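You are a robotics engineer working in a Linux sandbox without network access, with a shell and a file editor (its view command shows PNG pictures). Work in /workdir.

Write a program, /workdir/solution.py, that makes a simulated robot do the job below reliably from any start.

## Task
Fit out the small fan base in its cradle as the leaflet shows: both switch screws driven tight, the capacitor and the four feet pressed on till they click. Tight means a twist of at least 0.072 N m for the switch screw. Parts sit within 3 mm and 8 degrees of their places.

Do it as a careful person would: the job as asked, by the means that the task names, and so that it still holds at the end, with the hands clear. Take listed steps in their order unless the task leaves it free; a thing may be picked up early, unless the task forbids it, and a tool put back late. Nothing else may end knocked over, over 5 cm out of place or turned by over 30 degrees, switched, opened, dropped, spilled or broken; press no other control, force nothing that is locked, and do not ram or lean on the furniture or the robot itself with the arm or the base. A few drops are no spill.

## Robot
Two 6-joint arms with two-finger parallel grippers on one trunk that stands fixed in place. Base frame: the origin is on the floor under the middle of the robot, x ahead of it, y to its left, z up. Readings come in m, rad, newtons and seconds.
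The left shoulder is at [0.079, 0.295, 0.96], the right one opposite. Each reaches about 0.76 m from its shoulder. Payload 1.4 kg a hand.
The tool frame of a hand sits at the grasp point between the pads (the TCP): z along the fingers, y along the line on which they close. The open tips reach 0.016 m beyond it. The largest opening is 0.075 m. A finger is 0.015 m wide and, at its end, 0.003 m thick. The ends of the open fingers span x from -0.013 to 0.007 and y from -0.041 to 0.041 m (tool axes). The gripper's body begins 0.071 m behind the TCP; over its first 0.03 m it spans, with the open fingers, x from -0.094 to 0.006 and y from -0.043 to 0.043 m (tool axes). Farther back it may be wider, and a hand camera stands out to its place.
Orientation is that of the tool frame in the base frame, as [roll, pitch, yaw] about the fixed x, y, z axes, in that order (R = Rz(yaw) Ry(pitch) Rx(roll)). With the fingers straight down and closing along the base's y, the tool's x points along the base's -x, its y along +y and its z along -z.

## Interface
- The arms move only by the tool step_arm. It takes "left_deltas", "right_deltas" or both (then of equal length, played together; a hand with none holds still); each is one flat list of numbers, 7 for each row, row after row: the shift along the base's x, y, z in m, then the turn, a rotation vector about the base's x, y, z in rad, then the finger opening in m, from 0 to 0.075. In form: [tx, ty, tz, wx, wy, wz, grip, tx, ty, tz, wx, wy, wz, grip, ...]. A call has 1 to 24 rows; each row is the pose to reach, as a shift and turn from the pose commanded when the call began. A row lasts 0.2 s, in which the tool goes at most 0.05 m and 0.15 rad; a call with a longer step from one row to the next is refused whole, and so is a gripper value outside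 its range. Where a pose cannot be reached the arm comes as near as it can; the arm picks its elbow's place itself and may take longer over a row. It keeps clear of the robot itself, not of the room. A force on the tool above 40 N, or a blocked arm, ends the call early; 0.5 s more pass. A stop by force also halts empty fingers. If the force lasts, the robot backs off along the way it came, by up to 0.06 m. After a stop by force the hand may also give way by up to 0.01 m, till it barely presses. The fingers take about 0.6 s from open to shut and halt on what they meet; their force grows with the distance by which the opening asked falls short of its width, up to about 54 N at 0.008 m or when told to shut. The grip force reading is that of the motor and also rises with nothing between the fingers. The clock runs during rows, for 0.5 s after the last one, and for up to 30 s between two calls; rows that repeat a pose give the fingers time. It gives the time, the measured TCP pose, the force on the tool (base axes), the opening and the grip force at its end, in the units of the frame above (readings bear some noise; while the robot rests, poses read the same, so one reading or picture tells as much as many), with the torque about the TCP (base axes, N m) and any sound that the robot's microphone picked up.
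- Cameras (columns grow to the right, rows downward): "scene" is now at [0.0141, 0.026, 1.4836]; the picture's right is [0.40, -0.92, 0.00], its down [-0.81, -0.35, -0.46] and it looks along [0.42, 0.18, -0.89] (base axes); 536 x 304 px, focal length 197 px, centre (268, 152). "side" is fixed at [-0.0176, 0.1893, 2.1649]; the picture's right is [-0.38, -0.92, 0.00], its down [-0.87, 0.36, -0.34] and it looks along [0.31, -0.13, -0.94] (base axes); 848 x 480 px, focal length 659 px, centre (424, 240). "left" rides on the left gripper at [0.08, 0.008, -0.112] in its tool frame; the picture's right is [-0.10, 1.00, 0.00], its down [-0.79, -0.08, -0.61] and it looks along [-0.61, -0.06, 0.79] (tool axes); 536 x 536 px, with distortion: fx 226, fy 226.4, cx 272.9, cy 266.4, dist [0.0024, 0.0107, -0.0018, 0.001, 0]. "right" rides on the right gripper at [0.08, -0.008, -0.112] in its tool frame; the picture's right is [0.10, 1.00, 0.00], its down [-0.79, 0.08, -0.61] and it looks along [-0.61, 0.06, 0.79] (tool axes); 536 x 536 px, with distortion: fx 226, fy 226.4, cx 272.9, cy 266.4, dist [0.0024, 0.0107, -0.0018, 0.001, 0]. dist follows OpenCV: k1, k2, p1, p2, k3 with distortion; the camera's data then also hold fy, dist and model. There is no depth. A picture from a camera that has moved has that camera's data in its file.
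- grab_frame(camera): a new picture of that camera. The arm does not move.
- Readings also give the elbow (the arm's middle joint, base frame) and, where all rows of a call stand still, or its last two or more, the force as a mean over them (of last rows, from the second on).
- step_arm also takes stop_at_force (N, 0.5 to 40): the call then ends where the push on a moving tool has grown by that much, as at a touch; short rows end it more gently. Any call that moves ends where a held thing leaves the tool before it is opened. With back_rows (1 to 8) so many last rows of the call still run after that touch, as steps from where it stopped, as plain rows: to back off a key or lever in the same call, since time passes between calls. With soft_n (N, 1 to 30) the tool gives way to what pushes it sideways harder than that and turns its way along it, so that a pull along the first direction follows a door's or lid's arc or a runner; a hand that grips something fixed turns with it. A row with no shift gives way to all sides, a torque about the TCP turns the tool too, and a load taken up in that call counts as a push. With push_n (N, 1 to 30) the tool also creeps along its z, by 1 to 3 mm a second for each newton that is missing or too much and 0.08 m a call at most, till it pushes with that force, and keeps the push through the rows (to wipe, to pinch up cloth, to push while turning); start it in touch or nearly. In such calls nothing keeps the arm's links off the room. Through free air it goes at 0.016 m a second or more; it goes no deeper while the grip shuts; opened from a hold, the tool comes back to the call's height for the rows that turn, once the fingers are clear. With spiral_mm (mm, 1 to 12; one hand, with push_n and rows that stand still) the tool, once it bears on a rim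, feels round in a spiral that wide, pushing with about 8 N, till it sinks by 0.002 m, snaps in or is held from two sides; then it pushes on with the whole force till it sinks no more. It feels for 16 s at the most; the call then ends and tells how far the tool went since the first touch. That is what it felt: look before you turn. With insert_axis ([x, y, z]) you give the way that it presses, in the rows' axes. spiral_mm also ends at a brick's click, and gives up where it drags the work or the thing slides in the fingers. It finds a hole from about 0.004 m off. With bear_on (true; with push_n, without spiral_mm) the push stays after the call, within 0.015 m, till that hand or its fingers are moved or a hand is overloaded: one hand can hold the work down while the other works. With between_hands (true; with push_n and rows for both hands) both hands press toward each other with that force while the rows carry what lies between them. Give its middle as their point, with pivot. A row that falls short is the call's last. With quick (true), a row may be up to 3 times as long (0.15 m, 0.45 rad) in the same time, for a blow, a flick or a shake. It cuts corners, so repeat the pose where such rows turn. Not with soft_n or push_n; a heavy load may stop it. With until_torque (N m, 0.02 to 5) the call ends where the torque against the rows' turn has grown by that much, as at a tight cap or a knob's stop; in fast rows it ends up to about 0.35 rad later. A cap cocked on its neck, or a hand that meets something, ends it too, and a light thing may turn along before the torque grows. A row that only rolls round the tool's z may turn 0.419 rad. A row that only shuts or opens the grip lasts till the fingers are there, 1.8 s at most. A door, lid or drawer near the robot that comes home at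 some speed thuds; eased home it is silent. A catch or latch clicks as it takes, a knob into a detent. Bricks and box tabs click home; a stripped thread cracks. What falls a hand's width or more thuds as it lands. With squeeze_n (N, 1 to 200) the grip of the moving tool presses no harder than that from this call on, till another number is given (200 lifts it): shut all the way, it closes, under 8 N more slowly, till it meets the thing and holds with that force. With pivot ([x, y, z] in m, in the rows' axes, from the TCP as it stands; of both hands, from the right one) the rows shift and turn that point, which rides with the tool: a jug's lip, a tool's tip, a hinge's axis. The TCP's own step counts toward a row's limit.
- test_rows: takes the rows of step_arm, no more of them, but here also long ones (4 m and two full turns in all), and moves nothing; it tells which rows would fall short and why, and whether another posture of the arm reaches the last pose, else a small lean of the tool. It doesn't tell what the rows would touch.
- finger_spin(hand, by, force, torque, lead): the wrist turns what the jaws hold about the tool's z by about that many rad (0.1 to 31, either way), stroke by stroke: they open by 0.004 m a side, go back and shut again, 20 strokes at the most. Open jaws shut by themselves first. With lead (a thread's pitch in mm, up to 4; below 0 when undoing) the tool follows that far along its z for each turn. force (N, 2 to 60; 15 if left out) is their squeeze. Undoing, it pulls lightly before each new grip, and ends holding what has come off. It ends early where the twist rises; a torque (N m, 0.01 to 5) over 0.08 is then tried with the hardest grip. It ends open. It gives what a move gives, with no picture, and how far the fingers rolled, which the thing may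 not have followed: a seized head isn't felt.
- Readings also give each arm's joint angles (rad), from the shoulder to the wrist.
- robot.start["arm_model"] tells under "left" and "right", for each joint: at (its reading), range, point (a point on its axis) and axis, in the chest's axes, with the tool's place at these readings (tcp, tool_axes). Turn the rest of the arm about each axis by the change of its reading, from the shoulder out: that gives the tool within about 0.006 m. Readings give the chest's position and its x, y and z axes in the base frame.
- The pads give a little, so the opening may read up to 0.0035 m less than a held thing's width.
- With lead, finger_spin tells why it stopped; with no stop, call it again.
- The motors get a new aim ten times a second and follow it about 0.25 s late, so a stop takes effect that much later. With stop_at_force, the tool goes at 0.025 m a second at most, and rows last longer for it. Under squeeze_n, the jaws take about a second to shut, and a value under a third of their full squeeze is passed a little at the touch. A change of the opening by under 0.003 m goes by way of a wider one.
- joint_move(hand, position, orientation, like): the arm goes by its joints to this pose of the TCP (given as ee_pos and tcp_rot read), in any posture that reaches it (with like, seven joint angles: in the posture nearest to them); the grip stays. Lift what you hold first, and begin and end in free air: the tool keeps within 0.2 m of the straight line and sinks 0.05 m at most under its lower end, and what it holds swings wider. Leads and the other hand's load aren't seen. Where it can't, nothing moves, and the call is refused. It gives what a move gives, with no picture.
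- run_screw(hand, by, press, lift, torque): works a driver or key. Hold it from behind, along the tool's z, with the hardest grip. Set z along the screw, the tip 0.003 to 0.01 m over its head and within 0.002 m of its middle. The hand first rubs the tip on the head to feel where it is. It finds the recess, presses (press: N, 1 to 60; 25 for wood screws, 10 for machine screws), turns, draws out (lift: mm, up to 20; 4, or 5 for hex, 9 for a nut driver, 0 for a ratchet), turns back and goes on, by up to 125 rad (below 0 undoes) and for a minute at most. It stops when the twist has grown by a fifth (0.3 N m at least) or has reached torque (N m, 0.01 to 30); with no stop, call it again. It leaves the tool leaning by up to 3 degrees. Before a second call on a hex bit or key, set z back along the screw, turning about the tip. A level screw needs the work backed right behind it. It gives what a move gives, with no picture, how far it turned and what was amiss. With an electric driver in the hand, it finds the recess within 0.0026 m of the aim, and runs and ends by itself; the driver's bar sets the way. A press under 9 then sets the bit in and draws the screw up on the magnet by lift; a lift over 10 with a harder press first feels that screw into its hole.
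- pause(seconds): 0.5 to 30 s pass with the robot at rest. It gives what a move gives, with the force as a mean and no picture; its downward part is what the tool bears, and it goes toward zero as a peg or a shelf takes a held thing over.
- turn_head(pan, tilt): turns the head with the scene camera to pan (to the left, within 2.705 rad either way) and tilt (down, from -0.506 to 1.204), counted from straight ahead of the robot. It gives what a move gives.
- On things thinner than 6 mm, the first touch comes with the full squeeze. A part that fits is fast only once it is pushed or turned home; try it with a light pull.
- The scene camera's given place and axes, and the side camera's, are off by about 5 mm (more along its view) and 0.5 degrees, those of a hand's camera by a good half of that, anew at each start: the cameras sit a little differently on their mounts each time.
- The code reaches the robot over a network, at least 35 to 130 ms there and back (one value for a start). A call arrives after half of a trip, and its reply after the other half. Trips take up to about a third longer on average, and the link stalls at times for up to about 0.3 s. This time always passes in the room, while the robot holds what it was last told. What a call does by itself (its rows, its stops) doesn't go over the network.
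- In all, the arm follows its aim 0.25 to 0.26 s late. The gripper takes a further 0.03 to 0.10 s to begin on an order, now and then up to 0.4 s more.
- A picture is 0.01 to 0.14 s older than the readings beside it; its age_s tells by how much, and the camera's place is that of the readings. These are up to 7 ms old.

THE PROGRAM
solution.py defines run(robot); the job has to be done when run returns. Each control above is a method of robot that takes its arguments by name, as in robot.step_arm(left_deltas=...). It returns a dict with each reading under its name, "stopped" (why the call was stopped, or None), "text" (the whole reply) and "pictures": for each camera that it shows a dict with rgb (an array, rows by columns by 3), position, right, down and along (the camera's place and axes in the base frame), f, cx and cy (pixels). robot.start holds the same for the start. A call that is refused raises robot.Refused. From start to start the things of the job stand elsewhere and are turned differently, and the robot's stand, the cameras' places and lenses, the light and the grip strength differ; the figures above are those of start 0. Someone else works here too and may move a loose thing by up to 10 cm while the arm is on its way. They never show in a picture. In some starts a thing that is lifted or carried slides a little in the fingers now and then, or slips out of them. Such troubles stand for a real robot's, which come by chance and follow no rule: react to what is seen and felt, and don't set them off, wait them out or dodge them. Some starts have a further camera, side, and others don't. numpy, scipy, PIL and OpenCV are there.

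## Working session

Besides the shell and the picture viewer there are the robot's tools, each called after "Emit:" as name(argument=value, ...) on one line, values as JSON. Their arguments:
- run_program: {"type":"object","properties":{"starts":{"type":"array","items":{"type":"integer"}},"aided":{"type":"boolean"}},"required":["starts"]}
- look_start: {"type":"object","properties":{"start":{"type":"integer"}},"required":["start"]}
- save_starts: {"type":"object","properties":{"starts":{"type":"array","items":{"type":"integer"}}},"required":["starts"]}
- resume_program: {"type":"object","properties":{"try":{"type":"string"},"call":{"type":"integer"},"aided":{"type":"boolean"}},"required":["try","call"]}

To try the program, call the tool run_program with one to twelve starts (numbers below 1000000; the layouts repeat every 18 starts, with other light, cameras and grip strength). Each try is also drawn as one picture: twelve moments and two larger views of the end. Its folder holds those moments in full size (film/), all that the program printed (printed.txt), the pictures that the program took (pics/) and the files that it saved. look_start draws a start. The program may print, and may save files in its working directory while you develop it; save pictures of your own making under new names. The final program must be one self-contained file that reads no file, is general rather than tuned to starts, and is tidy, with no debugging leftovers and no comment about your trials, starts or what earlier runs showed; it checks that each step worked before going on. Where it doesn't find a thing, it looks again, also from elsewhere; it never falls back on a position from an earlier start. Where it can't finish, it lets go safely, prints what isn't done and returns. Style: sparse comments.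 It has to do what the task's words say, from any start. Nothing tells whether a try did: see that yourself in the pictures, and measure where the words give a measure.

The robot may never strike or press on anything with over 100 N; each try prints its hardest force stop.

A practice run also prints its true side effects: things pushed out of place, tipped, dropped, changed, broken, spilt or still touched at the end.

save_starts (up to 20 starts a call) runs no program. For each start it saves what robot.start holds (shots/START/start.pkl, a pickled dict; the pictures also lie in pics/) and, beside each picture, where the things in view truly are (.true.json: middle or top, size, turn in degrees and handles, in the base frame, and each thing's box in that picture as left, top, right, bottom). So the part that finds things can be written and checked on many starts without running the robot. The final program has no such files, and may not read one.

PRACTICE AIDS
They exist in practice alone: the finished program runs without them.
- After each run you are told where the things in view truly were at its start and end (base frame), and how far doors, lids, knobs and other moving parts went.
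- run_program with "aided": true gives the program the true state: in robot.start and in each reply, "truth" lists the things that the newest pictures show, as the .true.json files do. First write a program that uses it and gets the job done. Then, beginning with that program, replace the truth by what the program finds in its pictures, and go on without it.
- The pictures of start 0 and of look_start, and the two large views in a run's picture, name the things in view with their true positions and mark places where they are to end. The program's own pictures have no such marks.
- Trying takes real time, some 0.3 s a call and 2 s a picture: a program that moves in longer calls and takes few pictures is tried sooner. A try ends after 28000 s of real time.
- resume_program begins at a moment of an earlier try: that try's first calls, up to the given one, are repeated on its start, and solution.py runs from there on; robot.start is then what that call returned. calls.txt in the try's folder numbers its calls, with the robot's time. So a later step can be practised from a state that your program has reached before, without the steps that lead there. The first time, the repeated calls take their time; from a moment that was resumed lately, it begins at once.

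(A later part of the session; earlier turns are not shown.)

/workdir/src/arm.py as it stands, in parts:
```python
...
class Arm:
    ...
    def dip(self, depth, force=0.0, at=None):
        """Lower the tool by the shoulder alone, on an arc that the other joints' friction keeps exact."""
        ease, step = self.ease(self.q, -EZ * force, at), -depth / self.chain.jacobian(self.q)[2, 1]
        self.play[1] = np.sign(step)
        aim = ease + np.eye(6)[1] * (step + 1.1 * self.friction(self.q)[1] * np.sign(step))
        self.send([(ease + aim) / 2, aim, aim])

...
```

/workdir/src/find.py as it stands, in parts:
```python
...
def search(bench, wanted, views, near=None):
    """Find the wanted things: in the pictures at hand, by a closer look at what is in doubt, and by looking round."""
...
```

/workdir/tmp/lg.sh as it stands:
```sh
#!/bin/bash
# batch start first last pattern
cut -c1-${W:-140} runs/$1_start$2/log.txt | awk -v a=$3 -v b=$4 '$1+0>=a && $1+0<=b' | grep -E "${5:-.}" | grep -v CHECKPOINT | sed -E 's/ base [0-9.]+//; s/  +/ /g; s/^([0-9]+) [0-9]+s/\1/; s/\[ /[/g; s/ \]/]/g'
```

```bash
cd /workdir; for s in 165 170; do echo == $s; grep -n -E "cannot be put back|Trouble|stood|relay|take driver|in hand|first|direct|TIGHT" runs/037_start$s/log.txt | cut -c1-230 | sed -E 's/  +/ /g'; done; echo; grep -n -i -E "STOP" runs/037_start172/log.txt | cut -c1-200 | head; cat src/world.py | sed -n 1,120p
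```

```text
== 165
154:542 726s first right 48.0 0.1
163:551 737s take driver right off 0.9 gap 20.7 [([0.676, -0.141, 0.811], -97.0, 0)]
165:554 739s in hand share 0.67 [-0. -0.3 -0.1 -7.4 0. -0. ] grip [-0.9 0. 0.7 -0. 18.8 -0. ] [([0.676, -0.141, 0.861], -97.0, 1)]
166:554 739s relay [-56. -81. 76.8] left 48.0 0.1
170:574 760s stood deep 13.4 yaw off home 27 []
177:589 781s take driver left off 0.5 gap 21.9 []
179:592 783s in hand share 0.94 [ 0. 0.7 -0.1 5.8 -0.1 0. ] grip [ 0.3 -0. 0.3 -2.4 -31.3 2.3] []
265:1033 1300s TIGHT 25 down 5.7
353:1476 1819s TIGHT 25 down 6.8
355:1478 1823s relay back [-56. -81. 76.8] right 48.0 0.1
360:1502 1849s stood deep 15.8 yaw off home 26 []
368:1519 1872s take driver right off 0.8 gap 19.5 [([0.453, 0.052, 0.868], -54.0, 10)]
370:1522 1874s in hand share 0.77 [-0. 0.8 -0.1 -2.6 -0.2 0. ] grip [ -0.5 0. 1.7 9.6 -136.3 -9.9] [([0.447, 0.047, 0.893], -54.0, 9)]
371:1522 1874s EXC the driver cannot be put back
373:1525 1880s relay back [-56. -81. 76.8] right 48.0 0.1
377:1547 1904s stood deep 14.1 yaw off home 26 [([0.451, 0.054, 0.868], -55.0, 9)]
383:1558 1913s take driver right off 0.9 gap 21.9 [([0.452, 0.053, 0.868], -55.0, 9)]
385:1561 1915s in hand share 0.89 [-0.1 -0.8 -0.1 -9.4 0. 0. ] grip [-0.1 -0. -0.8 -0.5 18.4 0.5] [([0.447, 0.049, 0.891], -55.0, 8)]
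394:1575 1932s stood deep 40.7 yaw off home -1 [([0.661, -0.145, 0.811], -84.0, 2)]
== 170
110:389 511s first right 48.0 0.1
119:399 530s take driver right off 0.5 gap 22.2 []
121:402 532s in hand share 0.73 [-0. -0.5 -0.1 -3.1 -0.1 0. ] grip [-0.4 0. 0.7 0. 6.2 -0. ] []
122:402 532s relay [-56. -81. 76.8] left 48.0 0.1
126:420 552s stood deep 13.6 yaw off home 27 []
132:433 572s take driver left off 0.8 gap 20.6 []
134:436 574s in hand share 0.86 [ 0.1 -0.1 -0. 3.5 0.1 0. ] grip [ 1.7 -0. 0.7 -4.3 -77.9 4.1] []
223:969 1180s TIGHT 25 down 5.1
315:1479 1776s TIGHT 25 down 4.8
317:1481 1780s relay back [-56. -81. 76.8] right 48.0 0.1
321:1505 1806s stood deep 14.2 yaw off home 28 []
329:1521 1830s take driver right off 0.5 gap 21.2 [([0.506, 0.055, 0.868], -50.0, 6)]
331:1524 1832s in hand share 0.93 [-0.1 -0.2 -0.1 -3.9 -0.4 0. ] grip [ -0.4 0. 0.1 3.6 -57.3 -3.5] [([0.502, 0.052, 0.892], -50.0, 5)]
332:1524 1832s EXC the driver cannot be put back
334:1527 1837s relay back [-56. -81. 76.8] right 48.0 0.1
338:1545 1858s stood deep 14.0 yaw off home 28 [([0.502, 0.055, 0.868], -50.0, 9)]
344:1556 1870s take driver right off 0.7 gap 22.2 [([0.503, 0.053, 0.868], -50.0, 9)]
346:1559 1872s in hand share 0.85 [-0.1 1.2 -0.1 12.5 0.1 0. ] grip [-1.1 -0. -1.3 -1. 27.9 0.9] [([0.498, 0.049, 0.891], -50.0, 8)]
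360:1583 1897s stood deep 40.3 yaw off home 1 [([0.688, -0.169, 0.811], -76.0, 2)]

366:1509 1765s   !! step_arm stopped in row 2 (left hand): the force on the tool passed its limit at 40 N (the readings are from after the stop); the commanded pose is now the measured one
371:1522 1779s   !! step_arm stopped in row 3 (left hand): the arm was blocked (hand on something outside); the commanded pose is now the measured one
378:1537 1793s   !! step_arm stopped in row 3 (left hand): the arm was blocked (hand on something outside); the commanded pose is now the measured one
420:1666 1968s   !! step_arm stopped in row 2 (left hand): the force on the tool passed its limit at 40 N (the readings are from after the stop); the commanded pose is now the measured one


# ---------------------------------------------------------------- the bench

TRUNK = Shape().prism(rect(300, 400, 0, (-20, 0)), 0, 1600, edges='').prism(rect(350, 600), 0, 878, edges='')
for _y in (-300, 300):
    TRUNK.prism(disc(130, (60, _y), 8), 800, 1010, edges='')
TRUNK.done()
LEAFLET = Shape().prism(rect(300, 520, 0, (310, 0)), 0, 260, rect(120, 520, 0, (400, 0)), edges='').done()
PATIENCE = 5000


class Thing:
    """T: its pose while it lies somewhere. held: its pose in the tool frame while a hand has it."""

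    def __init__(self, name, T, rest):
        self.name, self.kind, self.shape = name, KINDS[name], KINDS[name].shape
        self.T, self.held, self.rest, self.fitted = T, None, rest, False
        self.misses, self.origin, self.doubted, self.near = [], [], False, None

    @property
    def at(self):
        return apply(self.T, self.kind.middle)

    @property
    def skin(self):
        return apply(self.T, self.shape.skin[::2])


class Bench:
    """What is known to stand where, and the ways round it."""

    def __init__(self, robot):
        self.robot = robot
        self.arms = [Arm(robot, name) for name in HANDS]
        self.arms[0].partner, self.arms[1].partner = self.arms[::-1]
        self.rig, self.things, self.ceiling, self.clutter = None, [], TABLE + 0.16, None
        self.rng, self.learning, self.sighted = np.random.default_rng(0), True, []

    @property
    def base(self):
        return self.rig.base

    def mind_time(self):
        if max(arm.reply['t'] for arm in self.arms) > PATIENCE:
            raise TimeoutError('the job takes too long')

    def solids(self):
        fixed = [(shape, self.base) for shape in (BASE, CRADLE, LEAFLET)] if self.rig else []
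        return fixed + [(t.shape, t.T) for t in self.things if t.T is not None]

    def room(self, arm, tools, balls=None, but=None, alone=False):
        """For each of the tool's poses the least distance of the hand from everything else."""
        tools, balls = np.reshape(tools, (-1, 4, 4)), arm.balls() if balls is None else balls
        if len(tools) > 120:
            return np.concatenate([self.room(arm, tools[k:k + 120], balls, but, alone) for k in range(0, len(tools), 120)])
        pts, r = balls[:, :3] @ tools[:, :3, :3].transpose(0, 2, 1) + tools[:, None, :3, 3], balls[:, 3]
        if arm is not None:
            pts, r = np.concatenate([pts, arm.wrist_motor(tools)[:, None]], 1), np.r_[r, 0.038]
        d = pts[..., 2] - self.ceiling
        if arm is not None and self.rig:
            # the wall is thinner than the gaps between the balls, so what lies across it has to pass over it
            back = inv(self.base)
            tips = beyond_wall(apply(back, tools[:, :3] @ (0, 0, 0.012, 1)))[:, None]
            across = (beyond_wall(pts @ back[:3, :3].T + back[:3, 3]) * tips < 0) & (abs(tips) > 0.008)
            d[across] = np.minimum(d[across], pts[across, 2] - TABLE - RIM * MM)
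        pts, r, d = pts.reshape(-1, 3), np.tile(r, len(tools)), d.ravel()
        solids = [(shape, T) for shape, T in self.solids() if but is None or T is not but.T] + self.sighted + [(TRUNK, np.eye(4))]
        if not alone:
            solids += arm.partner.solids()
        low, high = pts.min(0), pts.max(0)
        for shape, T in solids:
            middle, within = apply(T, shape.ball[:3]), shape.ball[3] + 0.04
            if np.linalg.norm(middle - middle.clip(low, high)) < within + 0.05:
                near = np.nonzero(np.einsum('ij,ij->i', pts - middle, pts - middle) < (within + r) ** 2)[0]
                if len(near):
                    d[near] = np.minimum(d[near], shape.depth(apply(inv(T), pts[near])))
        if self.clutter is not None:
            near = pts[:, 2] - r < TABLE + 0.09
            d[near] = np.minimum(d[near], self.clutter.distance(pts[near]))
        return (d - r).reshape(len(tools), -1).min(1)

    def free(self, arm, a, b, margin):
        """Whether the joints' straight way keeps the margin; near its ends it may be as tight as they are."""
        way = np.linalg.norm((arm.tool(a) - arm.tool(b))[:3, 3]) + 0.1 * abs(b - a).max()
        slope = 0.3 * way * (abs(b - a)[[0, 4, 5]].max() > 0.02)

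        def room(s):
            return self.room(arm, [arm.tool(a + k * (b - a)) for k in s])

        s = np.linspace(0, 1, int(abs(b - a).max() / 0.06) + 3)
        coarse = room(s)

        def needed(s):
            return np.minimum(margin, np.minimum(coarse[0] + np.where(coarse[0] < 0, 0.3 * way, slope) * s, coarse[-1] + slope * (1 - s)) - 0.002)

        if (coarse < needed(s)).any():
            return False
        tight = s[:-1][np.minimum(coarse[:-1], coarse[1:]) < 0.03]
        between_ = (tight[:, None] + s[1] * np.array([0.25, 0.5, 0.75])).ravel()
        return not len(tight) or (room(between_) >= needed(between_) - 0.003).all()

    def raised(self, arm, q, rise):
        T = arm.tool(q)
        inward = unit(np.r_[arm.root[:2] - T[:2, 3], 0])
        for pull in (0, 0.15, 0.3, 0.6):
            up, room = arm.solve(shifted(T, (EZ + inward * pull) * rise))
            if room > 0:
                return up
        return q

    def way_clear(self, arm, q):
        """The posture and small steps on from it, each to where there is the most room."""
        path = [q]
        while len(path) < 10 and self.room(arm, arm.tool(path[-1]))[0] < 0.028:
            ends = path[-1] + self.rng.normal(0, 1, (80, 6)) * (0.012, 0.02, 0.04, 0.04, 0.04, 0.04)
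            ends = ends.clip(np.maximum(arm.chain.lo + FRICTION, LOWEST), arm.chain.hi - FRICTION)
            tools = np.array([arm.tool(p) for end in ends for p in ((path[-1] + end) / 2, end)])
            path.append(ends[(self.room(arm, tools) + 0.1 * tools[:, 2, 3]).reshape(-1, 2).sum(1).argmax()])
        return path
```

```bash
cd /workdir; for s in 160 161 163 164 165 166 167 170 171 172 175; do echo == $s; grep -E " depth |stood" runs/037_start$s/log.txt | cut -c1-110 | sed -E 's/  +/ /g; s/^([0-9]+) [0-9]+s/\1/; s/\[ /[/g; s/ \]/]/g' | sed -E 's/(depth \[[^]]*\]).*/\1/; s/(stood deep [0-9.]+).*/\1/' | tr '\n' ';' ; echo; done
```

```text
== 160
1860 depth [-0.7 -0.3 -19.5];1862 depth [0.4 -0. -29.6];1864 depth [1.1 0.1 -36.1];1866 depth [2.3 0. -40.5];1869 stood deep 40.5;
== 161
1113 depth [-0.49 0.25 -0.25];1122 depth [-2.7 4.1 -0.5];1135 depth [0.74 0.78 -0.62];1152 depth [-3.1 1.8 -0.8];1167 depth [1.5 1.5 -0.5];1184 depth [1. 7.1 -5.1];1186 depth [1.1 2.1 -20.3];1188 depth [1.7 2.6 -25.1];1190 depth [1.9 2.9 -24.9];1193 stood deep 24.9;1913 depth [-1. -0.5 -13.4];1915 depth [1.6 1. -13.6];1918 stood deep 13.6;2472 depth [-8.8 6.8 -27.5];2489 depth [3.7 -3.2 -1.9];2500 depth [-8.8 8.7 -24.3];2517 depth [-8.7 9.5 -29.1];2530 depth [-8.8 6.5 -24.9];2545 depth [8. -6.3 -1.9];2562 depth [-9. 12.3 -22.9];2575 depth [8.7 -6.5 -1.9];2592 depth [-8.9 14.2 -23.];2608 depth [-7.7 8.6 -24.];2625 depth [-8.5 7.1 -27.4];2646 depth [-7.9 9.9 -22.8];2663 depth [-8.4 10.8 -27.9];2680 depth [-8.8 6.5 -24.];2691 depth [6.7 -5.6 -2.1];2716 depth [-7.9 9.7 -24.];2733 depth [7.5 -5.8 -2.];2750 depth [-8.6 12.2 -22.8];3024 depth [-8.7 8.4 -26.8];3037 depth [-8. 7. -24.7];3050 depth [-8.6 8.1 -24.];3063 depth [-8.9 10.5 -27.9];3074 depth [-9. 4.6 -23.3];3091 depth [5.9 -5. -2.4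];3104 depth [-8.8 11.1 -23.];3119 depth [7.1 -5.4 -2.3];3130 depth [-8.9 11.2 -24.5];3148 depth [-8.9 7.7 -26.1];3165 depth [-6.8 5.5 -26.8];3178 depth [-8.7 8.5 -22.];3193 depth [-9.3 9.4 -29.6];3208 depth [-8.9 5.7 -23.2];3225 depth [5.4 -4.4 -2.4];3238 depth [-8.6 10.3 -22.2];3245 depth [6.6 -5.7 -2.7];3262 depth [-9.1 12.3 -22.];3528 depth [-2.5 7.4 -22.1];3541 depth [-2.5 5.3 -25.2];3552 depth [-2.4 8.7 -21.];3561 depth [-2.6 10.6 -23.6];3572 depth [-2.5 4.7 -21.4];3583 depth [-2.5 2.6 -24.8];3594 depth [-1.3 3.9 -9.8];3596 depth [-0.2 3.4 -26.8];3598 depth [-0.5 4.9 -42.8];3601 stood deep 42.8;
== 163
1334 depth [-9.9 6.6 -28.7];1365 depth [4.6 -4. -0.1];1382 depth [-0.2 0. -9.7];1384 depth [0.2 -0. -22.8];1386 depth [-0.1 -0.2 -37.2];1388 depth [1.1 -1.1 -40.1];1391 stood deep 40.1;
== 164
317 depth [-0.3 -0.3 -11.3];319 depth [3.7 0.1 -14.7];321 depth [4. 0.1 -14.7];324 stood deep 14.7;1321 depth [-0.5 0.2 -12.8];1323 depth [2.4 -0.1 -17.];1325 depth [4.3 -0.2 -17.];1328 stood deep 17.0;1359 depth [-0.1 -0.3 -31.3];1361 depth [1.7 -0.6 -40.1];1364 stood deep 40.1;
== 165
569 depth [-0.6 -0.6 -13.3];571 depth [0.9 0.8 -13.4];574 stood deep 13.4;1495 depth [0.3 0.1 -11.9];1497 depth [1.8 -1.1 -15.9];1499 depth [2.5 -1.6 -15.8];1502 stood deep 15.8;1542 depth [-1.3 -0.2 -13.9];1544 depth [1.3 1.2 -14.1];1547 stood deep 14.1;1570 depth [-0.3 -0.2 -25.2];1572 depth [2.4 0.1 -40.7];1575 stood deep 40.7;
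== 166
1667 depth [-0.8 0.5 -15.3];1669 depth [0.3 -0.3 -23.3];1671 depth [0.4 -0.4 -33.];1673 depth [1.3 -1.1 -40.1];1676 stood deep 40.1;
== 167
629 depth [-0.7 0.1 -13.5];631 depth [0.8 0.6 -13.6];634 stood deep 13.6;1708 depth [-0.2 0.7 -13.2];1710 depth [2.2 -2. -14.];1713 stood deep 14.0;1764 depth [0. 0.1 -30.2];1766 depth [0.6 -0.4 -40.2];1769 stood deep 40.2;
== 170
415 depth [0.7 0.5 -13.5];417 depth [0.5 0.5 -13.6];420 stood deep 13.6;1500 depth [-0.8 0.1 -12.4];1502 depth [2.4 -1.4 -14.2];1505 stood deep 14.2;1540 depth [-0.8 -0.8 -13.7];1542 depth [1.5 1.3 -14.];1545 stood deep 14.0;1578 depth [0.2 0.7 -30.4];1580 depth [0.3 0.3 -40.3];1583 stood deep 40.3;
== 171
396 depth [-0.5 -0.3 -14.];398 depth [2.1 2. -14.3];401 stood deep 14.3;1313 depth [-0.6 -0. -13.8];1315 depth [5.5 2. -16.6];1318 stood deep 16.6;1347 depth [-1. 0.1 -29.9];1349 depth [0.1 -0.2 -40.1];1352 stood deep 40.1;
== 172
402 depth [0. 0.1 -13.9];404 depth [0.5 0.3 -13.6];407 stood deep 13.6;1408 depth [-0.1 0.5 -14.];1410 depth [2.4 -1.7 -14.5];1413 stood deep 14.5;1447 depth [-0.7 -0.6 -32.];1449 depth [4.4 0.7 -40.4];1452 stood deep 40.4;
== 175
546 depth [-1.3 -1.2 -13.5];548 depth [0.2 0.2 -13.6];551 stood deep 13.6;773 depth [2.4 -0.5 -0.2];784 depth [4.4 -0.9 -0.1];797 depth [-9.9 -1.2 -19.8];808 depth [-9.2 0.6 -21.];817 depth [0.4 -2.7 -0.2];834 depth [5.8 -1. -0.2];851 depth [-10. -1.7 -19.4];860 depth [2.3 3.9 -21.6];877 depth [-9.7 -0.7 -17.6];879 depth [-0.8 -0.4 -35.1];881 depth [-0.6 -0.1 -39.2];883 depth [-0.6 0. -39.7];886 stood deep 39.7;
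```

```bash
cd /workdir; W=210 tmp/lg.sh 037 161 500 1200 "first|direct|relay|take driver|in hand|pushed over|dip|end |depth|stood|sight|TIGHT|EXC" | head -90
```

```text
581 dip [21.2 -6.2 39.] xyz [2. 1.1 7.2] TRUE [5, 1, 7] tilt 1
599 dip [-7.1 11.5 -3.9] xyz [0.5 1.2 7.5] TRUE [3, 1, 7] tilt 1
619 dip [8. 14.5 5.9] xyz [-0.34 -0.5 0.15] TRUE [3, -1, 0] tilt 0
625 direct right 70.0 0.1
627 sight share 0.87 n 84 lean [5.9 18.5] tip z 744.8 [([0.66, -0.278, 0.811], -82.0, 1)]
629 sight share 0.66 n 102 lean [15.3 7.2] tip z 745.1 [([0.66, -0.278, 0.811], -82.0, 1)]
631 sight share 0.82 n 100 lean [37.4 11.3] tip z 744.8 [([0.66, -0.278, 0.811], -82.0, 1)]
633 sight share 0.84 n 102 lean [35.2 9.7] tip z 745.0 [([0.66, -0.278, 0.811], -82.0, 1)]
635 sight share 0.93 n 102 lean [34.6 7.9] tip z 745.0 [([0.66, -0.278, 0.811], -82.0, 1)]
636 take driver right off 0.9 gap 20.9 [([0.66, -0.278, 0.812], -82.0, 1)]
639 in hand share 0.75 [0.1 -1.3 0.1 -11.9 0. -0.] grip [-1.2 0. -0.8 0. 7.5 -0.] [([0.661, -0.278, 0.864], -82.0, 0)]
658 dip 0 [0.5 -1.1 -1.8] aside [0. 0.]
664 end 0 [1.3 -0.8 -3.] sunk 3.0 bias -1.0 felt [0.1, 0.11, 0.11, 0.1, 0.05] lean 70 [(0.797, 98.0)]
677 dip 1 [0.1 -0.3 -2.] aside [0. 0.]
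683 end 1 [1.8 -0.3 -3.3] sunk 3.1 bias -1.0 felt [0.11, 0.09, 0.06, 0.1, 0.1] lean 71 [(0.797, 10.0)]
700 dip 2 [-0. -0.4 -1.8] aside [0. 0.]
706 end 2 [1.2 -0.1 -3.3] sunk 3.0 bias -1.9 felt [0.1, 0.1, 0.07, 0.09, 0.08] lean 72 [(0.796, -84.0)]
717 dip 3 [-0.1 -0.2 -2.] aside [0. 0.]
723 end 3 [1. 0.1 -3.7] sunk 3.2 bias -2.5 felt [0.07, 0.07, 0.12, 0.08, 0.12] lean 73 [(0.796, -173.0)]
730 dip 4 [-0.2 -0.3 -1.6] aside [0. 0.]
736 end 4 [0.4 0. -3.9] sunk 3.2 bias -3.0 felt [0.11, 0.09, 0.12, 0.09, 0.11] lean 73 [(0.796, 106.0)]
747 dip 5 [-0.1 -0. -1.8] aside [0. 0.]
753 end 5 [0.5 -0. -4.] sunk 3.0 bias -3.2 felt [0.13, 0.11, 0.08, 0.07, 0.09] lean 73 [(0.796, 6.0)]
760 dip 6 [-0.1 0.2 -1.6] aside [0. 0.]
766 end 6 [0.6 0.3 -4.4] sunk 3.3 bias -3.5 felt [0.11, 0.1, 0.1, 0.07, 0.06] lean 74 [(0.796, -77.0)]
779 dip 7 [0.2 0.2 -1.7] aside [0. 0.]
785 end 7 [0.2 -0.1 -4.4] sunk 3.0 bias -3.8 felt [0.09, 0.11, 0.09, 0.1, 0.08] lean 74 [(0.795, -172.0)]
796 dip 8 [0.2 0.1 -1.6] aside [0. 0.]
802 end 8 [0.3 0.1 -4.7] sunk 3.2 bias -4.0 felt [0.11, 0.1, 0.07, 0.05, 0.03] lean 74 [(0.795, 102.0)]
813 dip 9 [0.2 -0. -1.6] aside [0. 0.]
819 end 9 [0.2 -0.1 -4.8] sunk 3.0 bias -4.1 felt [0.08, 0.12, 0.09, 0.14, 0.08] lean 74 [(0.795, 14.0)]
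832 dip 10 [-1.9 -0.3 -0.3] aside [0. 0.]
838 end 10 [0.7 0. -4.9] sunk 3.0 bias -4.2 felt [0.13, 0.11, 0.1, 0.09, 0.12] lean 74 [(0.795, -78.0)]
855 dip 11 [-0.1 0.4 -1.6] aside [0. 0.]
861 end 11 [1.9 0.5 -5.6] sunk 3.6 bias -4.6 felt [0.09, 0.11, 0.1, 0.08, 0.05] lean 75 [(0.795, -171.0)]
872 dip 12 [-0.48 0.65 -0.01] aside [0. 0.]
878 end 12 [-2.1 -0.7 -5.4] sunk 2.9 bias -5.6 felt [0.1, 0.11, 0.11, 0.09, 0.09] lean 76 [(0.795, 104.0)]
889 dip 13 [-0.2 0.8 -1.7] aside [0. 0.]
895 end 13 [0.9 0.2 -5.6] sunk 3.0 bias -4.6 felt [0.13, 0.16, 0.09, 0.1, 0.07] lean 75 [(0.794, 11.0)]
912 dip 14 [0.3 0. -1.4] aside [0. 0.]
918 end 14 [0. -0.2 -5.5] sunk 2.9 bias -5.1 felt [0.06, 0.08, 0.09, 0.08, 0.05] lean 75 [(0.794, -77.0)]
935 dip 15 [-1.8 -1.1 -0.2] aside [0. 0.]
941 end 15 [1.8 0.4 -6.3] sunk 3.6 bias -5.1 felt [0.09, 0.08, 0.12, 0.05, 0.07] lean 75 [(0.794, -170.0)]
958 dip 16 [-0.24 -0.38 -0.67] aside [0. 0.]
964 end 16 [-1.4 -1. -6.1] sunk 2.9 bias -6.0 felt [0.08, 0.12, 0.07, 0.07, 0.08] lean 76 [(0.794, 94.0)]
971 dip 17 [-0.6 -0.3 -1.] aside [0. 0.]
977 end 17 [2.7 0.9 -6.5] sunk 3.2 bias -5.4 felt [0.09, 0.07, 0.11, 0.11, 0.11] lean 76 [(0.794, 8.0)]
986 dip 18 [0.5 -0.5 -2.3] aside [0. 0.]
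992 end 18 [-1.3 -1. -6.5] sunk 3.1 bias -6.0 felt [0.09, 0.08, 0.07, 0.06, 0.07] lean 77 [(0.793, -84.0)]
1003 dip 19 [-0.6 0.7 -1.6] aside [0. 0.]
1009 end 19 [0.6 0.3 -6.5] sunk 2.8 bias -5.4 felt [0.09, 0.1, 0.1, 0.06, 0.13] lean 77 [(0.793, -172.0)]
1020 dip 20 [-0.3 0.4 -2.] aside [0. 0.]
1026 end 20 [0.2 -0.2 -6.7] sunk 3.1 bias -5.7 felt [0.11, 0.12, 0.1, 0.11, 0.11] lean 77 [(0.793, 98.0)]
1037 dip 21 [0.35 0.5 0.] aside [0. 0.]
1043 end 21 [0.5 -6. -8.3] sunk 4.3 bias -5.9 felt [0.16, 0.07, 0.1, 0.11, 0.12] lean 77 [(0.793, 93.0)]
1052 dip 22 [0.21 -0.06 -0.23] aside [0. 0.]
1058 end 22 [-1.2 -4.6 -8.3] sunk 4.4 bias -5.9 felt [0.06, 0.09, 0.08, 0.12, 0.09] lean 77 [(0.793, 88.0)]
1073 dip 23 [-0.9 0. -5.1] aside [0. 0.]
1079 end 23 [6.4 -0.8 -10.5] sunk 5.6 bias -5.3 felt [0.1, 0.07, 0.1, 0.09, 0.1] lean 77 [(0.793, 88.0)]
1080 relay [-56. 81. 76.8] left 48.0 0.1
1113 depth [-0.49 0.25 -0.25] [([0.51, 0.119, 0.882], 34.0, 4)]
1122 depth [-2.7 4.1 -0.5] [([0.508, 0.122, 0.882], 33.0, 4)]
1135 depth [0.74 0.78 -0.62] [([0.511, 0.118, 0.882], 34.0, 4)]
1152 depth [-3.1 1.8 -0.8] [([0.507, 0.118, 0.882], 35.0, 5)]
1167 depth [1.5 1.5 -0.5] [([0.512, 0.119, 0.882], 34.0, 4)]
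1184 depth [1. 7.1 -5.1] [([0.51, 0.125, 0.878], 33.0, 4)]
1186 depth [1.1 2.1 -20.3] [([0.511, 0.124, 0.863], 33.0, 6)]
1188 depth [1.7 2.6 -25.1] [([0.511, 0.124, 0.858], 33.0, 7)]
1190 depth [1.9 2.9 -24.9] [([0.511, 0.124, 0.859], 33.0, 7)]
1193 stood deep 24.9 yaw off home 122 [([0.566, 0.117, 0.8], -78.0, 72)]
1196 sight share 0.30 n 112 lean [-94.9 -23.2] tip z 802.4 [([0.566, 0.117, 0.8], -78.0, 72)]
1198 sight share 0.31 n 109 lean [-52.2 60.9] tip z 802.7 [([0.566, 0.117, 0.8], -78.0, 72)]
1200 sight share 0.29 n 112 lean [52.2 28.] tip z 802.8 [([0.566, 0.117, 0.8], -78.0, 72)]
1200 EXC the driver is not in its stand
1200 relay [-56. 81. 76.8] left 48.0 0.1
```

```bash
cd /workdir; W=210 tmp/lg.sh 037 175 500 900 "first|direct|relay|take driver|in hand|pushed over|dip|end |depth|stood|sight|TIGHT|EXC" | head -70
```

```text
506 EXC the screw is out of reach
506 EXC the screw is out of reach
506 EXC the screw is out of reach
506 EXC the screw is out of reach
506 first right 70.0 0.1
509 sight share 0.65 n 89 lean [9.2 20.8] tip z 745.5 [([0.77, -0.134, 0.811], -93.0, 1)]
511 sight share 0.69 n 103 lean [16.5 28.1] tip z 742.5 [([0.77, -0.134, 0.811], -93.0, 1)]
513 sight share 0.45 n 103 lean [-2. 6.2] tip z 741.7 [([0.77, -0.134, 0.811], -93.0, 1)]
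513 sight share 0.45 n 103 lean [-2. 6.2] tip z 741.7 [([0.77, -0.134, 0.811], -93.0, 1)]
515 sight share 0.88 n 100 lean [37.2 26.1] tip z 740.6 [([0.77, -0.134, 0.811], -93.0, 1)]
517 sight share 0.74 n 103 lean [35.8 23.8] tip z 738.8 [([0.77, -0.134, 0.811], -93.0, 1)]
519 sight share 0.85 n 104 lean [26.5 26.5] tip z 741.8 [([0.77, -0.134, 0.811], -93.0, 1)]
521 sight share 0.94 n 101 lean [30.1 25.9] tip z 738.7 [([0.77, -0.134, 0.811], -93.0, 1)]
523 sight share 0.92 n 101 lean [30.3 23.5] tip z 738.3 [([0.77, -0.134, 0.811], -93.0, 1)]
525 sight share 0.89 n 101 lean [28.1 24.4] tip z 738.9 [([0.77, -0.134, 0.811], -93.0, 1)]
526 take driver right off 1.8 gap 21.8 [([0.77, -0.136, 0.811], -93.0, 0)]
529 in hand share 0.72 [0.1 0.5 -0. 8.3 0.2 -0.] grip [-1.2 0. -3.2 -0. 6.1 -0.] [([0.767, -0.136, 0.856], -93.0, 1)]
529 relay [-56. -81. 76.8] left 48.0 0.1
546 depth [-1.3 -1.2 -13.5] [([0.559, 0.059, 0.868], -64.0, 0)]
548 depth [0.2 0.2 -13.6] [([0.559, 0.059, 0.868], -64.0, 1)]
551 stood deep 13.6 yaw off home 28 [([0.552, 0.054, 0.868], -65.0, 9)]
556 sight share 0.83 n 111 lean [-124.6 -88.] tip z 802.6 [([0.552, 0.054, 0.868], -65.0, 9)]
558 sight share 0.93 n 121 lean [-116.7 -93.9] tip z 802.8 [([0.552, 0.054, 0.868], -65.0, 9)]
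560 sight share 0.89 n 123 lean [-109.6 -97.2] tip z 802.7 [([0.552, 0.054, 0.868], -65.0, 9)]
562 sight share 0.91 n 122 lean [-98.8 -107.5] tip z 802.2 [([0.552, 0.054, 0.868], -65.0, 9)]
564 sight share 0.90 n 122 lean [-95. -108.4] tip z 802.1 [([0.552, 0.054, 0.868], -65.0, 9)]
566 sight share 0.91 n 122 lean [-92.6 -112.6] tip z 802.1 [([0.552, 0.054, 0.868], -65.0, 9)]
568 sight share 0.92 n 122 lean [-93.9 -109.5] tip z 802.2 [([0.552, 0.054, 0.868], -65.0, 9)]
570 sight share 0.91 n 122 lean [-92.2 -111.8] tip z 802.0 [([0.552, 0.054, 0.868], -65.0, 9)]
571 take driver left off 0.8 gap 20.2 [([0.551, 0.064, 0.868], -62.0, 10)]
572 pushed over -4.25 140.12794042527847
574 in hand share 0.86 [0.1 1.2 0. 13.3 0.1 -0.] grip [-0.8 -0. 0.9 -8.1 -124.6 8.3] [([0.544, 0.067, 0.892], -62.0, 10)]
589 dip 0 [0.1 1.3 -1.8] aside [0. 0.]
595 end 0 [0.6 4.5 -3.1] sunk 3.1 bias -1.0 felt [0.11, 0.08, 0.15, 0.1, 0.12] lean 41 [(0.797, -30.0)]
606 dip 1 [-3.1 1.2 -8.5] aside [0. 0.]
607 end 1 [-1.2 2.9 -8.8] sunk 8.5 bias -1.0 felt [] lean 41 [(0.797, -25.0)]
616 dip 2 [-2.2 1.4 -8.6] aside [0. 0.]
617 end 2 [-0.4 2.4 -8.8] sunk 8.6 bias -1.0 felt [] lean 41 [(0.797, -25.0)]
628 dip 3 [-1.4 2.4 -8.7] aside [2.5 0.]
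629 end 3 [0.8 2.5 -8.9] sunk 8.7 bias -1.0 felt [] lean 41 [(0.797, -25.0)]
638 dip 4 [-4.3 -1. -8.6] aside [-2.5 0.]
639 end 4 [-3.5 2.2 -8.9] sunk 8.6 bias -1.0 felt [] lean 41 [(0.797, -23.0)]
650 dip 5 [-3.8 2.3 -7.9] aside [0. 2.]
651 end 5 [-1. 4.1 -8.2] sunk 7.9 bias -1.0 felt [] lean 41 [(0.797, -23.0)]
666 dip 6 [-1.2 -0.6 -8.6] aside [0. -2.]
667 end 6 [-1.1 0.3 -8.8] sunk 8.6 bias -1.0 felt [] lean 41 [(0.797, -23.0)]
680 dip 7 [1.1 4. -8.7] aside [5. 0.]
681 end 7 [3.5 1.8 -8.9] sunk 8.7 bias -1.0 felt [] lean 41 [(0.797, -24.0)]
694 dip 8 [-8.8 -1.5 -16.6] aside [-5. 0.]
695 end 8 [-7.1 4.1 -17.1] sunk 16.6 bias -1.0 felt [] lean 41 [(0.797, -24.0)]
708 dip 9 [-4.4 5.5 -15.4] aside [2.5 2.]
709 end 9 [1. 6.4 -15.9] sunk 15.4 bias -1.0 felt [] lean 41 [(0.797, -30.0)]
726 dip 10 [-3.1 -2. -8.9] aside [-2.5 -2.]
727 end 10 [-3.4 0.6 -8.9] sunk 8.6 bias -1.0 felt [] lean 41 [(0.797, -31.0)]
742 dip 11 [-0.1 1.5 -8.7] aside [2.5 -2.]
743 end 11 [1.1 0.9 -8.9] sunk 8.7 bias -1.0 felt [] lean 41 [(0.797, -31.0)]
758 dip 12 [-7.5 1.2 -14.1] aside [-2.5 2.]
759 end 12 [-4.1 5.6 -14.6] sunk 14.1 bias -1.0 felt [] lean 41 [(0.797, -31.0)]
760 relay [-56. 81. 76.8] left 48.0 0.1
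773 depth [2.4 -0.5 -0.2] [([0.56, 0.224, 0.882], -42.0, 4)]
784 depth [4.4 -0.9 -0.1] [([0.562, 0.224, 0.882], -41.0, 4)]
797 depth [-9.9 -1.2 -19.8] [([0.55, 0.223, 0.862], -42.0, 4)]
808 depth [-9.2 0.6 -21.] [([0.552, 0.225, 0.861], -41.0, 4)]
817 depth [0.4 -2.7 -0.2] [([0.559, 0.222, 0.882], -41.0, 3)]
834 depth [5.8 -1. -0.2] [([0.564, 0.223, 0.882], -40.0, 4)]
851 depth [-10. -1.7 -19.4] [([0.549, 0.223, 0.863], -41.0, 3)]
860 depth [2.3 3.9 -21.6] [([0.562, 0.227, 0.861], -40.0, 5)]
877 depth [-9.7 -0.7 -17.6] [([0.549, 0.224, 0.865], -41.0, 3)]
879 depth [-0.8 -0.4 -35.1] [([0.553, 0.223, 0.851], -40.0, 6)]
881 depth [-0.6 -0.1 -39.2] [([0.554, 0.223, 0.847], -39.0, 6)]
```

```bash
cd /workdir; cat > tmp/ends.py <<'E'
import re,glob,numpy as np
rows=[]
for f in sorted(glob.glob('runs/03[4-7]_start*/log.txt')):
    prev=None;dip=None
    for l in open(f):
        m=re.search(r' dip (\d+) \[([^\]]*)\] aside \[([^\]]*)\]',l)
        if m: dip=[float(x) for x in m[2].split()];aside=[float(x) for x in m[3].split()]
        m=re.search(r' end (\d+) \[([^\]]*)\] sunk (\S+) .*felt \[([^\]]*)\] lean (\d+) \[(.*)\]',l)
        if m:
            k=int(m[1]);e=[float(x) for x in m[2].split()]
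            a=re.findall(r'\(([\d.]+), (-?[\d.]+)\)',m[6])
            ang=float(a[0][1]) if a else None
            z=float(a[0][0]) if a else None
            turned=None if ang is None or prev is None or k==0 else (prev-ang+60)%360-60
            n=len(m[4].split(',')) if m[4] else 0
            rows.append((f[5:17],k,e[0],e[1],float(m[3]),turned,n,z,dip[2],aside,int(m[5])))
            prev=ang
good=[r for r in rows if r[5] is not None and r[5]>55]
bad=[r for r in rows if r[5] is not None and r[5]<25 and r[6]==5 and r[7]>0.7925]
print(len(good),len(bad))
g=np.array([(r[2],r[3],r[4],r[8]) for r in good])
for i,n in enumerate(['ahead','across','sunk','dip']): print(n,np.percentile(g[:,i],[0,0.5,2,10,50,90,98,99.5,100]).round(1))
print('good with big across');[print(r) for r in good if abs(r[3])>2.2]
print('bad');[print(r) for r in bad]
print('first');print([(r[0][-3:],r[2],r[3],r[4]) for r in rows if r[1]==0])
E
python tmp/ends.py | cut -c1-1500 | head -90
```

```text
1290 55
ahead [-3.9 -1.2 -0.3  0.1  0.6  1.8  3.8  5.1 11. ]
across [-3.2 -0.5 -0.2 -0.1  0.   0.2  0.4  1.3  5.9]
sunk [ 0.2  2.6  2.9  3.   3.1  3.3  4.2  5.6 13.3]
dip [-13.3  -4.4  -2.8  -2.   -1.7  -1.4  -1.1   0.    0.3]
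good with big across
('034_start130', 12, -1.1, -3.2, 6.8, 72.0, 5, 0.797, -3.9, [0.0, -2.0], 49)
('035_start142', 22, -3.9, 3.5, 13.3, 78.0, 0, 0.792, -13.3, [-2.5, 0.0], 69)
('037_start160', 16, -3.3, 5.9, 5.7, 89.0, 5, 0.794, -0.1, [0.0, 0.0], 66)
bad
('034_start127', 17, 1.1, 0.1, 3.0, 0.0, 5, 0.797, -1.5, [0.0, 0.0], 71)
('034_start127', 18, 0.9, 0.0, 3.2, 0.0, 5, 0.797, -1.6, [0.0, 0.0], 72)
('034_start127', 19, 0.8, 0.0, 3.0, 0.0, 5, 0.797, -1.4, [0.0, 0.0], 72)
('034_start127', 20, 0.7, 0.0, 3.2, 0.0, 5, 0.797, -1.7, [0.0, 0.0], 73)
('034_start127', 21, 0.8, 0.0, 3.0, 0.0, 5, 0.797, -1.5, [0.0, 0.0], 73)
('034_start127', 22, 0.8, -0.0, 3.2, 0.0, 5, 0.797, -1.7, [0.0, 0.0], 73)
('034_start127', 23, 0.8, 0.0, 3.2, 0.0, 5, 0.797, -1.5, [0.0, 0.0], 74)
('034_start130', 4, 1.1, 0.3, 10.0, 6.0, 5, 0.797, -7.2, [0.0, 2.0], 56)
('034_start130', 7, -22.2, -12.2, 32.6, 0.0, 5, 0.797, -6.5, [-5.0, 0.0], 56)
('035_start138', 1, 0.9, 0.1, 3.3, -29.0, 5, 0.797, -0.4, [0.0, 0.0], 71)
('035_start142', 20, 12.4, -6.3, 4.3, -2.0, 5, 0.793, -4.7, [0.0, 0.0], 69)
('035_start142', 21, 13.4, -6.9, 4.5, 0.0, 5, 0.793, -4.7, [2.5, 0.0], 69)
('035_start143', 5, 1.5, 0.2, 3.2, 0.0, 5, 0.797, -2.0, [0.0, 0.0], 73)
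('035_start143', 6, 1.1, 0.2, 3.1, 0.0, 5, 0.797, -1.8, [0.0, 0.0], 74)
('035_start143', 7, 0.4, 0.1, 3.2, 0.0, 5, 0.797, -1.7, [0.0, 0.0], 75)
('035_start143', 8, 1.3, 0.1, 3.0, 0.0, 5, 0.797, -1.8, [0.0, 0.0], 75)
('035_start143', 9, 0.2, -0.2, 2.7, 0.0, 5, 0.797, -2.1, [0.0, 0.0], 76)
('035_start143', 10, -0.1, -0.3, 2.9, 0.0, 5, 0.797, -1.7, [0.0, 0.0], 76)
('035_start143', 11, 0.7, 0.2, 3.0, 0.0, 5, 0.797, -0.36, [0.0, 0.0], 76)
('035_start143', 12, -0.1, -0.0, 3.1, 0.0, 5, 0.797, -2.2, [0.0, 0.0], 76)
('035_start143', 13, 0.8, 0.1, 3.1, 0.0, 5, 0.797, -0.46, [0.0, 0.0], 76)
('035_start143', 14, 0.8, 0.3, 3.3, 0.0, 5, 0.797, -2.1, [0.0, 0.0], 77)
('035_start143', 15, 2.6, -0.1, 2.9, 0.0, 5, 0.797, -1.7, [0.0, 0.0], 77)
('035_start154', 7, 0.8, -0.1, 3.0, 1.0, 5, 0.796, -1.5, [0.0, 0.0], 59)
('035_start154', 9, 0.5, -0.1, 2.8, 1.0, 5, 0.796, -1.5, [0.0, 0.0], 60)
('035_start154', 11, 1.6, -0.0, 2.9, 1.0, 5, 0.795, -1.8, [0.0, 0.0], 61)
('035_start154', 12, 1.0, 0.1, 2.7, -1.0, 5, 0.795, -1.5, [0.0, 0.0], 62)
('035_start154', 20, 1.1, 0.0, 2.9, -1.0, 5, 0.794, -1.5, [0.0, 0.0], 68)
('037_start160', 6, 0.2, -0.1, 2.8, 9.0, 5, 0.796, -1.8, [0.0, 0.0], 65)
('037_start161', 21, 0.5, -6.0, 4.3, 5.0, 5, 0.793, 0.0, [0.0, 0.0], 77)
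('037_start161', 22, -1.2, -4.6, 4.4, 5.0, 5, 0.793, -0.23, [0.0, 0.0], 77)
('037_start161', 23, 6.4, -0.8, 5.6, 0.0, 5, 0.793, -5.1, [0.0, 0.0], 77)
('037_start161', 10, -16.4, -17.4, 29.6, 6.0, 5, 0.796, -4.7, [0.0, 0.0], 43)
('037_start161', 14, -17.5, -18.8, 28.6, 5.0, 5, 0.796, -3.7, [0.0, 0.0], 44)
('037_start161', 8, -20.3, -18.9, 31.3, 0.0, 5, 0.795, -6.0, [-5.0, 0.0], 44)
('037_start161', 9, -14.0, -18.2, 32.4, 0.0, 5, 0.795, -6.5, [2.5, 2.0], 44)
('037_start166', 5, 0.1, 0.1, 3.2, 0.0, 5, 0.797, -1.5, [0.0, 0.0], 63)
('037_start166', 6, 0.2, -0.1, 3.0, 0.0, 5, 0.797, -1.5, [0.0, 0.0], 63)
('037_start166', 7, 0.1, 0.2, 3.2, 0.0, 5, 0.797, -1.6, [0.0, 0.0], 64)
('037_start166', 8, 0.2, -0.1, 3.3, 0.0, 5, 0.797, -1.7, [0.0, 0.0], 64)
('037_start166', 9, 0.1, 0.1, 3.0, 0.0, 5, 0.797, -1.4, [0.0, 0.0], 64)
('037_start166', 10, -0.1, 0.0, 3.2, 0.0, 5, 0.797, -1.6, [0.0, 0.0], 64)
('037_start166', 11, 0.1, -0.1, 3.2, 0.0, 5, 0.797, -1.6, [0.0, 0.0], 64)
('037_start166', 12, -0.0, -0.0, 3.3, 0.0, 5, 0.797, -1.7, [0.0, 0.0], 64)
('037_start166', 13, 0.1, -0.0, 3.0, 0.0, 5, 0.797, -1.5, [0.0, 0.0], 64)
('037_start166', 14, 0.1, -0.0, 3.2, 0.0, 5, 0.797, -1.7, [0.0, 0.0], 64)
('037_start166', 15, 0.0, 0.1, 3.2, 0.0, 5, 0.797, -1.6, [0.0, 0.0], 64)
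('037_start166', 16, -0.2, -0.2, 3.0, 0.0, 5, 0.797, -1.5, [0.0, 0.0], 64)
('037_start166', 17, -0.0, -0.0, 3.2, 0.0, 5, 0.797, -1.6, [0.0, 0.0], 64)
('037_start166', 18, -0.1, -0.0, 3.3, 0.0, 5, 0.797, -1.7, [0.0, 0.0], 64)
('037_start166', 19, 0.3, 0.1, 3.2, 0.0, 5, 0.797, -1.5, [0.0, 0.0], 64)
('037_start166', 20, -0.2, -0.3, 3.1, 0.0, 5, 0.797, -1.3, [0.0, 0.0], 64)
('037_start166', 21, -0.1, -0.1, 3.0, 0.0, 5, 0.797, -1.4, [0.0, 0.0], 64)
('037_start166', 22, 0.1, 0.0, 3.2, 0.0, 5, 0.797, -1.6, [0.0, 0.0], 64)
('037_start166', 23, 0.2, -0.3, 3.2, 0.0, 5, 0.797, -1.7, [0.0, 0.0], 64)
first
[('126', -1.6, 3.0, 9.8), ('127', 1.6, -0.2, 3.1), ('127', 0.2, 0.1, 3.1), ('128', -0.3, -0.1, 2.4), ('128', 1.0, 0.3, 3.2), ('129', -0.7, -0.5, 6.8), ('129', 0.1, 0.3, 7.4), ('130', 0.5, 2.0, 7.2), ('130', -0.7, 2.3, 7.4), ('131', 0.0, 0.3, 4.4), ('131', -0.1, 0.0, 3.8), ('132', -2.0, 3.7, 10.9), ('133', 1.0, 0.2, 4.3), ('133', -1.0, 2.1, 9.7), ('134', 4.0, 0.4, 6.1), ('134', 0.1, 0.2, 3.7), ('135', 1.4, 0.1, 3.2), ('135', -0.2, -0.2, 15.6), ('136', 0.6, -0.4, 4.1), ('136', 1.6, 0.3, 3.1), ('137', 0.5, 0.2, 5.5), ('137', 0.3, 0.2, 5.2), ('138', -2.0, -0.1, 3.7), ('140', -0.1, 0.0, 3.5), ('140', 0.3, 0.2, 3.1), ('141', 1.5, 0.3, 3.6), ('141', 0.7, 0.1, 3.0), ('142', 2.0, -0.5, 3.5), ('142', 1.3, 0.0, 3.1), ('143', -0.6, 9.5, 8.5), ('143', 2.0, 0.0, 3.0), ('144', 1.7, -0.3, 3.4), ('144', 0.6, 0.2, 3.2), ('150', 0.4, 0.6, 3.3), ('150', 0.5, 0.1, 2.7), ('151', 0.5, 0.8, 4.1), ('151', 0.9, -0.0, 3.2), ('153', 0.5, 0.1, 4.0), ('153', -0.3, 0.2, 3.2), ('154', 1.0, -0.1, 2.5), ('154', 0.6, -0.1, 3.3), ('160', -0.7, 0.2, 2.8), ('161', 1.3, -0.8, 3.0), ('161', 0.0, 0.1, 3.0), ('161', -0.1, -0.0, 3.1), ('161', -0.4, 1.1, 14.3), ('161', -3.0, 5.9, 10.6), ('163', 1.0, 0.7, 3.0), ('163', -0.6,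 0.2, 3.3), ('164', 0.8, -0.1, 3.6), ('164', -0.0, 0.0, 3.0), ('165', 0.8, 0.1, 3.5), ('165', -0.4, 0.1, 2.9), ('166', 0.7, -0.3, 3.3), ('166', -0.6, 0.3, 2.7), ('167', 0.8, 0.3, 2.2), ('167', 0.7, 0.3, 3.0), ('169', 0.0, -0.6, 3.5), ('169', 0.4, 0.2, 3.3), ('170', 2.2, 0.2, 3.7), ('170', 0.4, 0.1, 2
```

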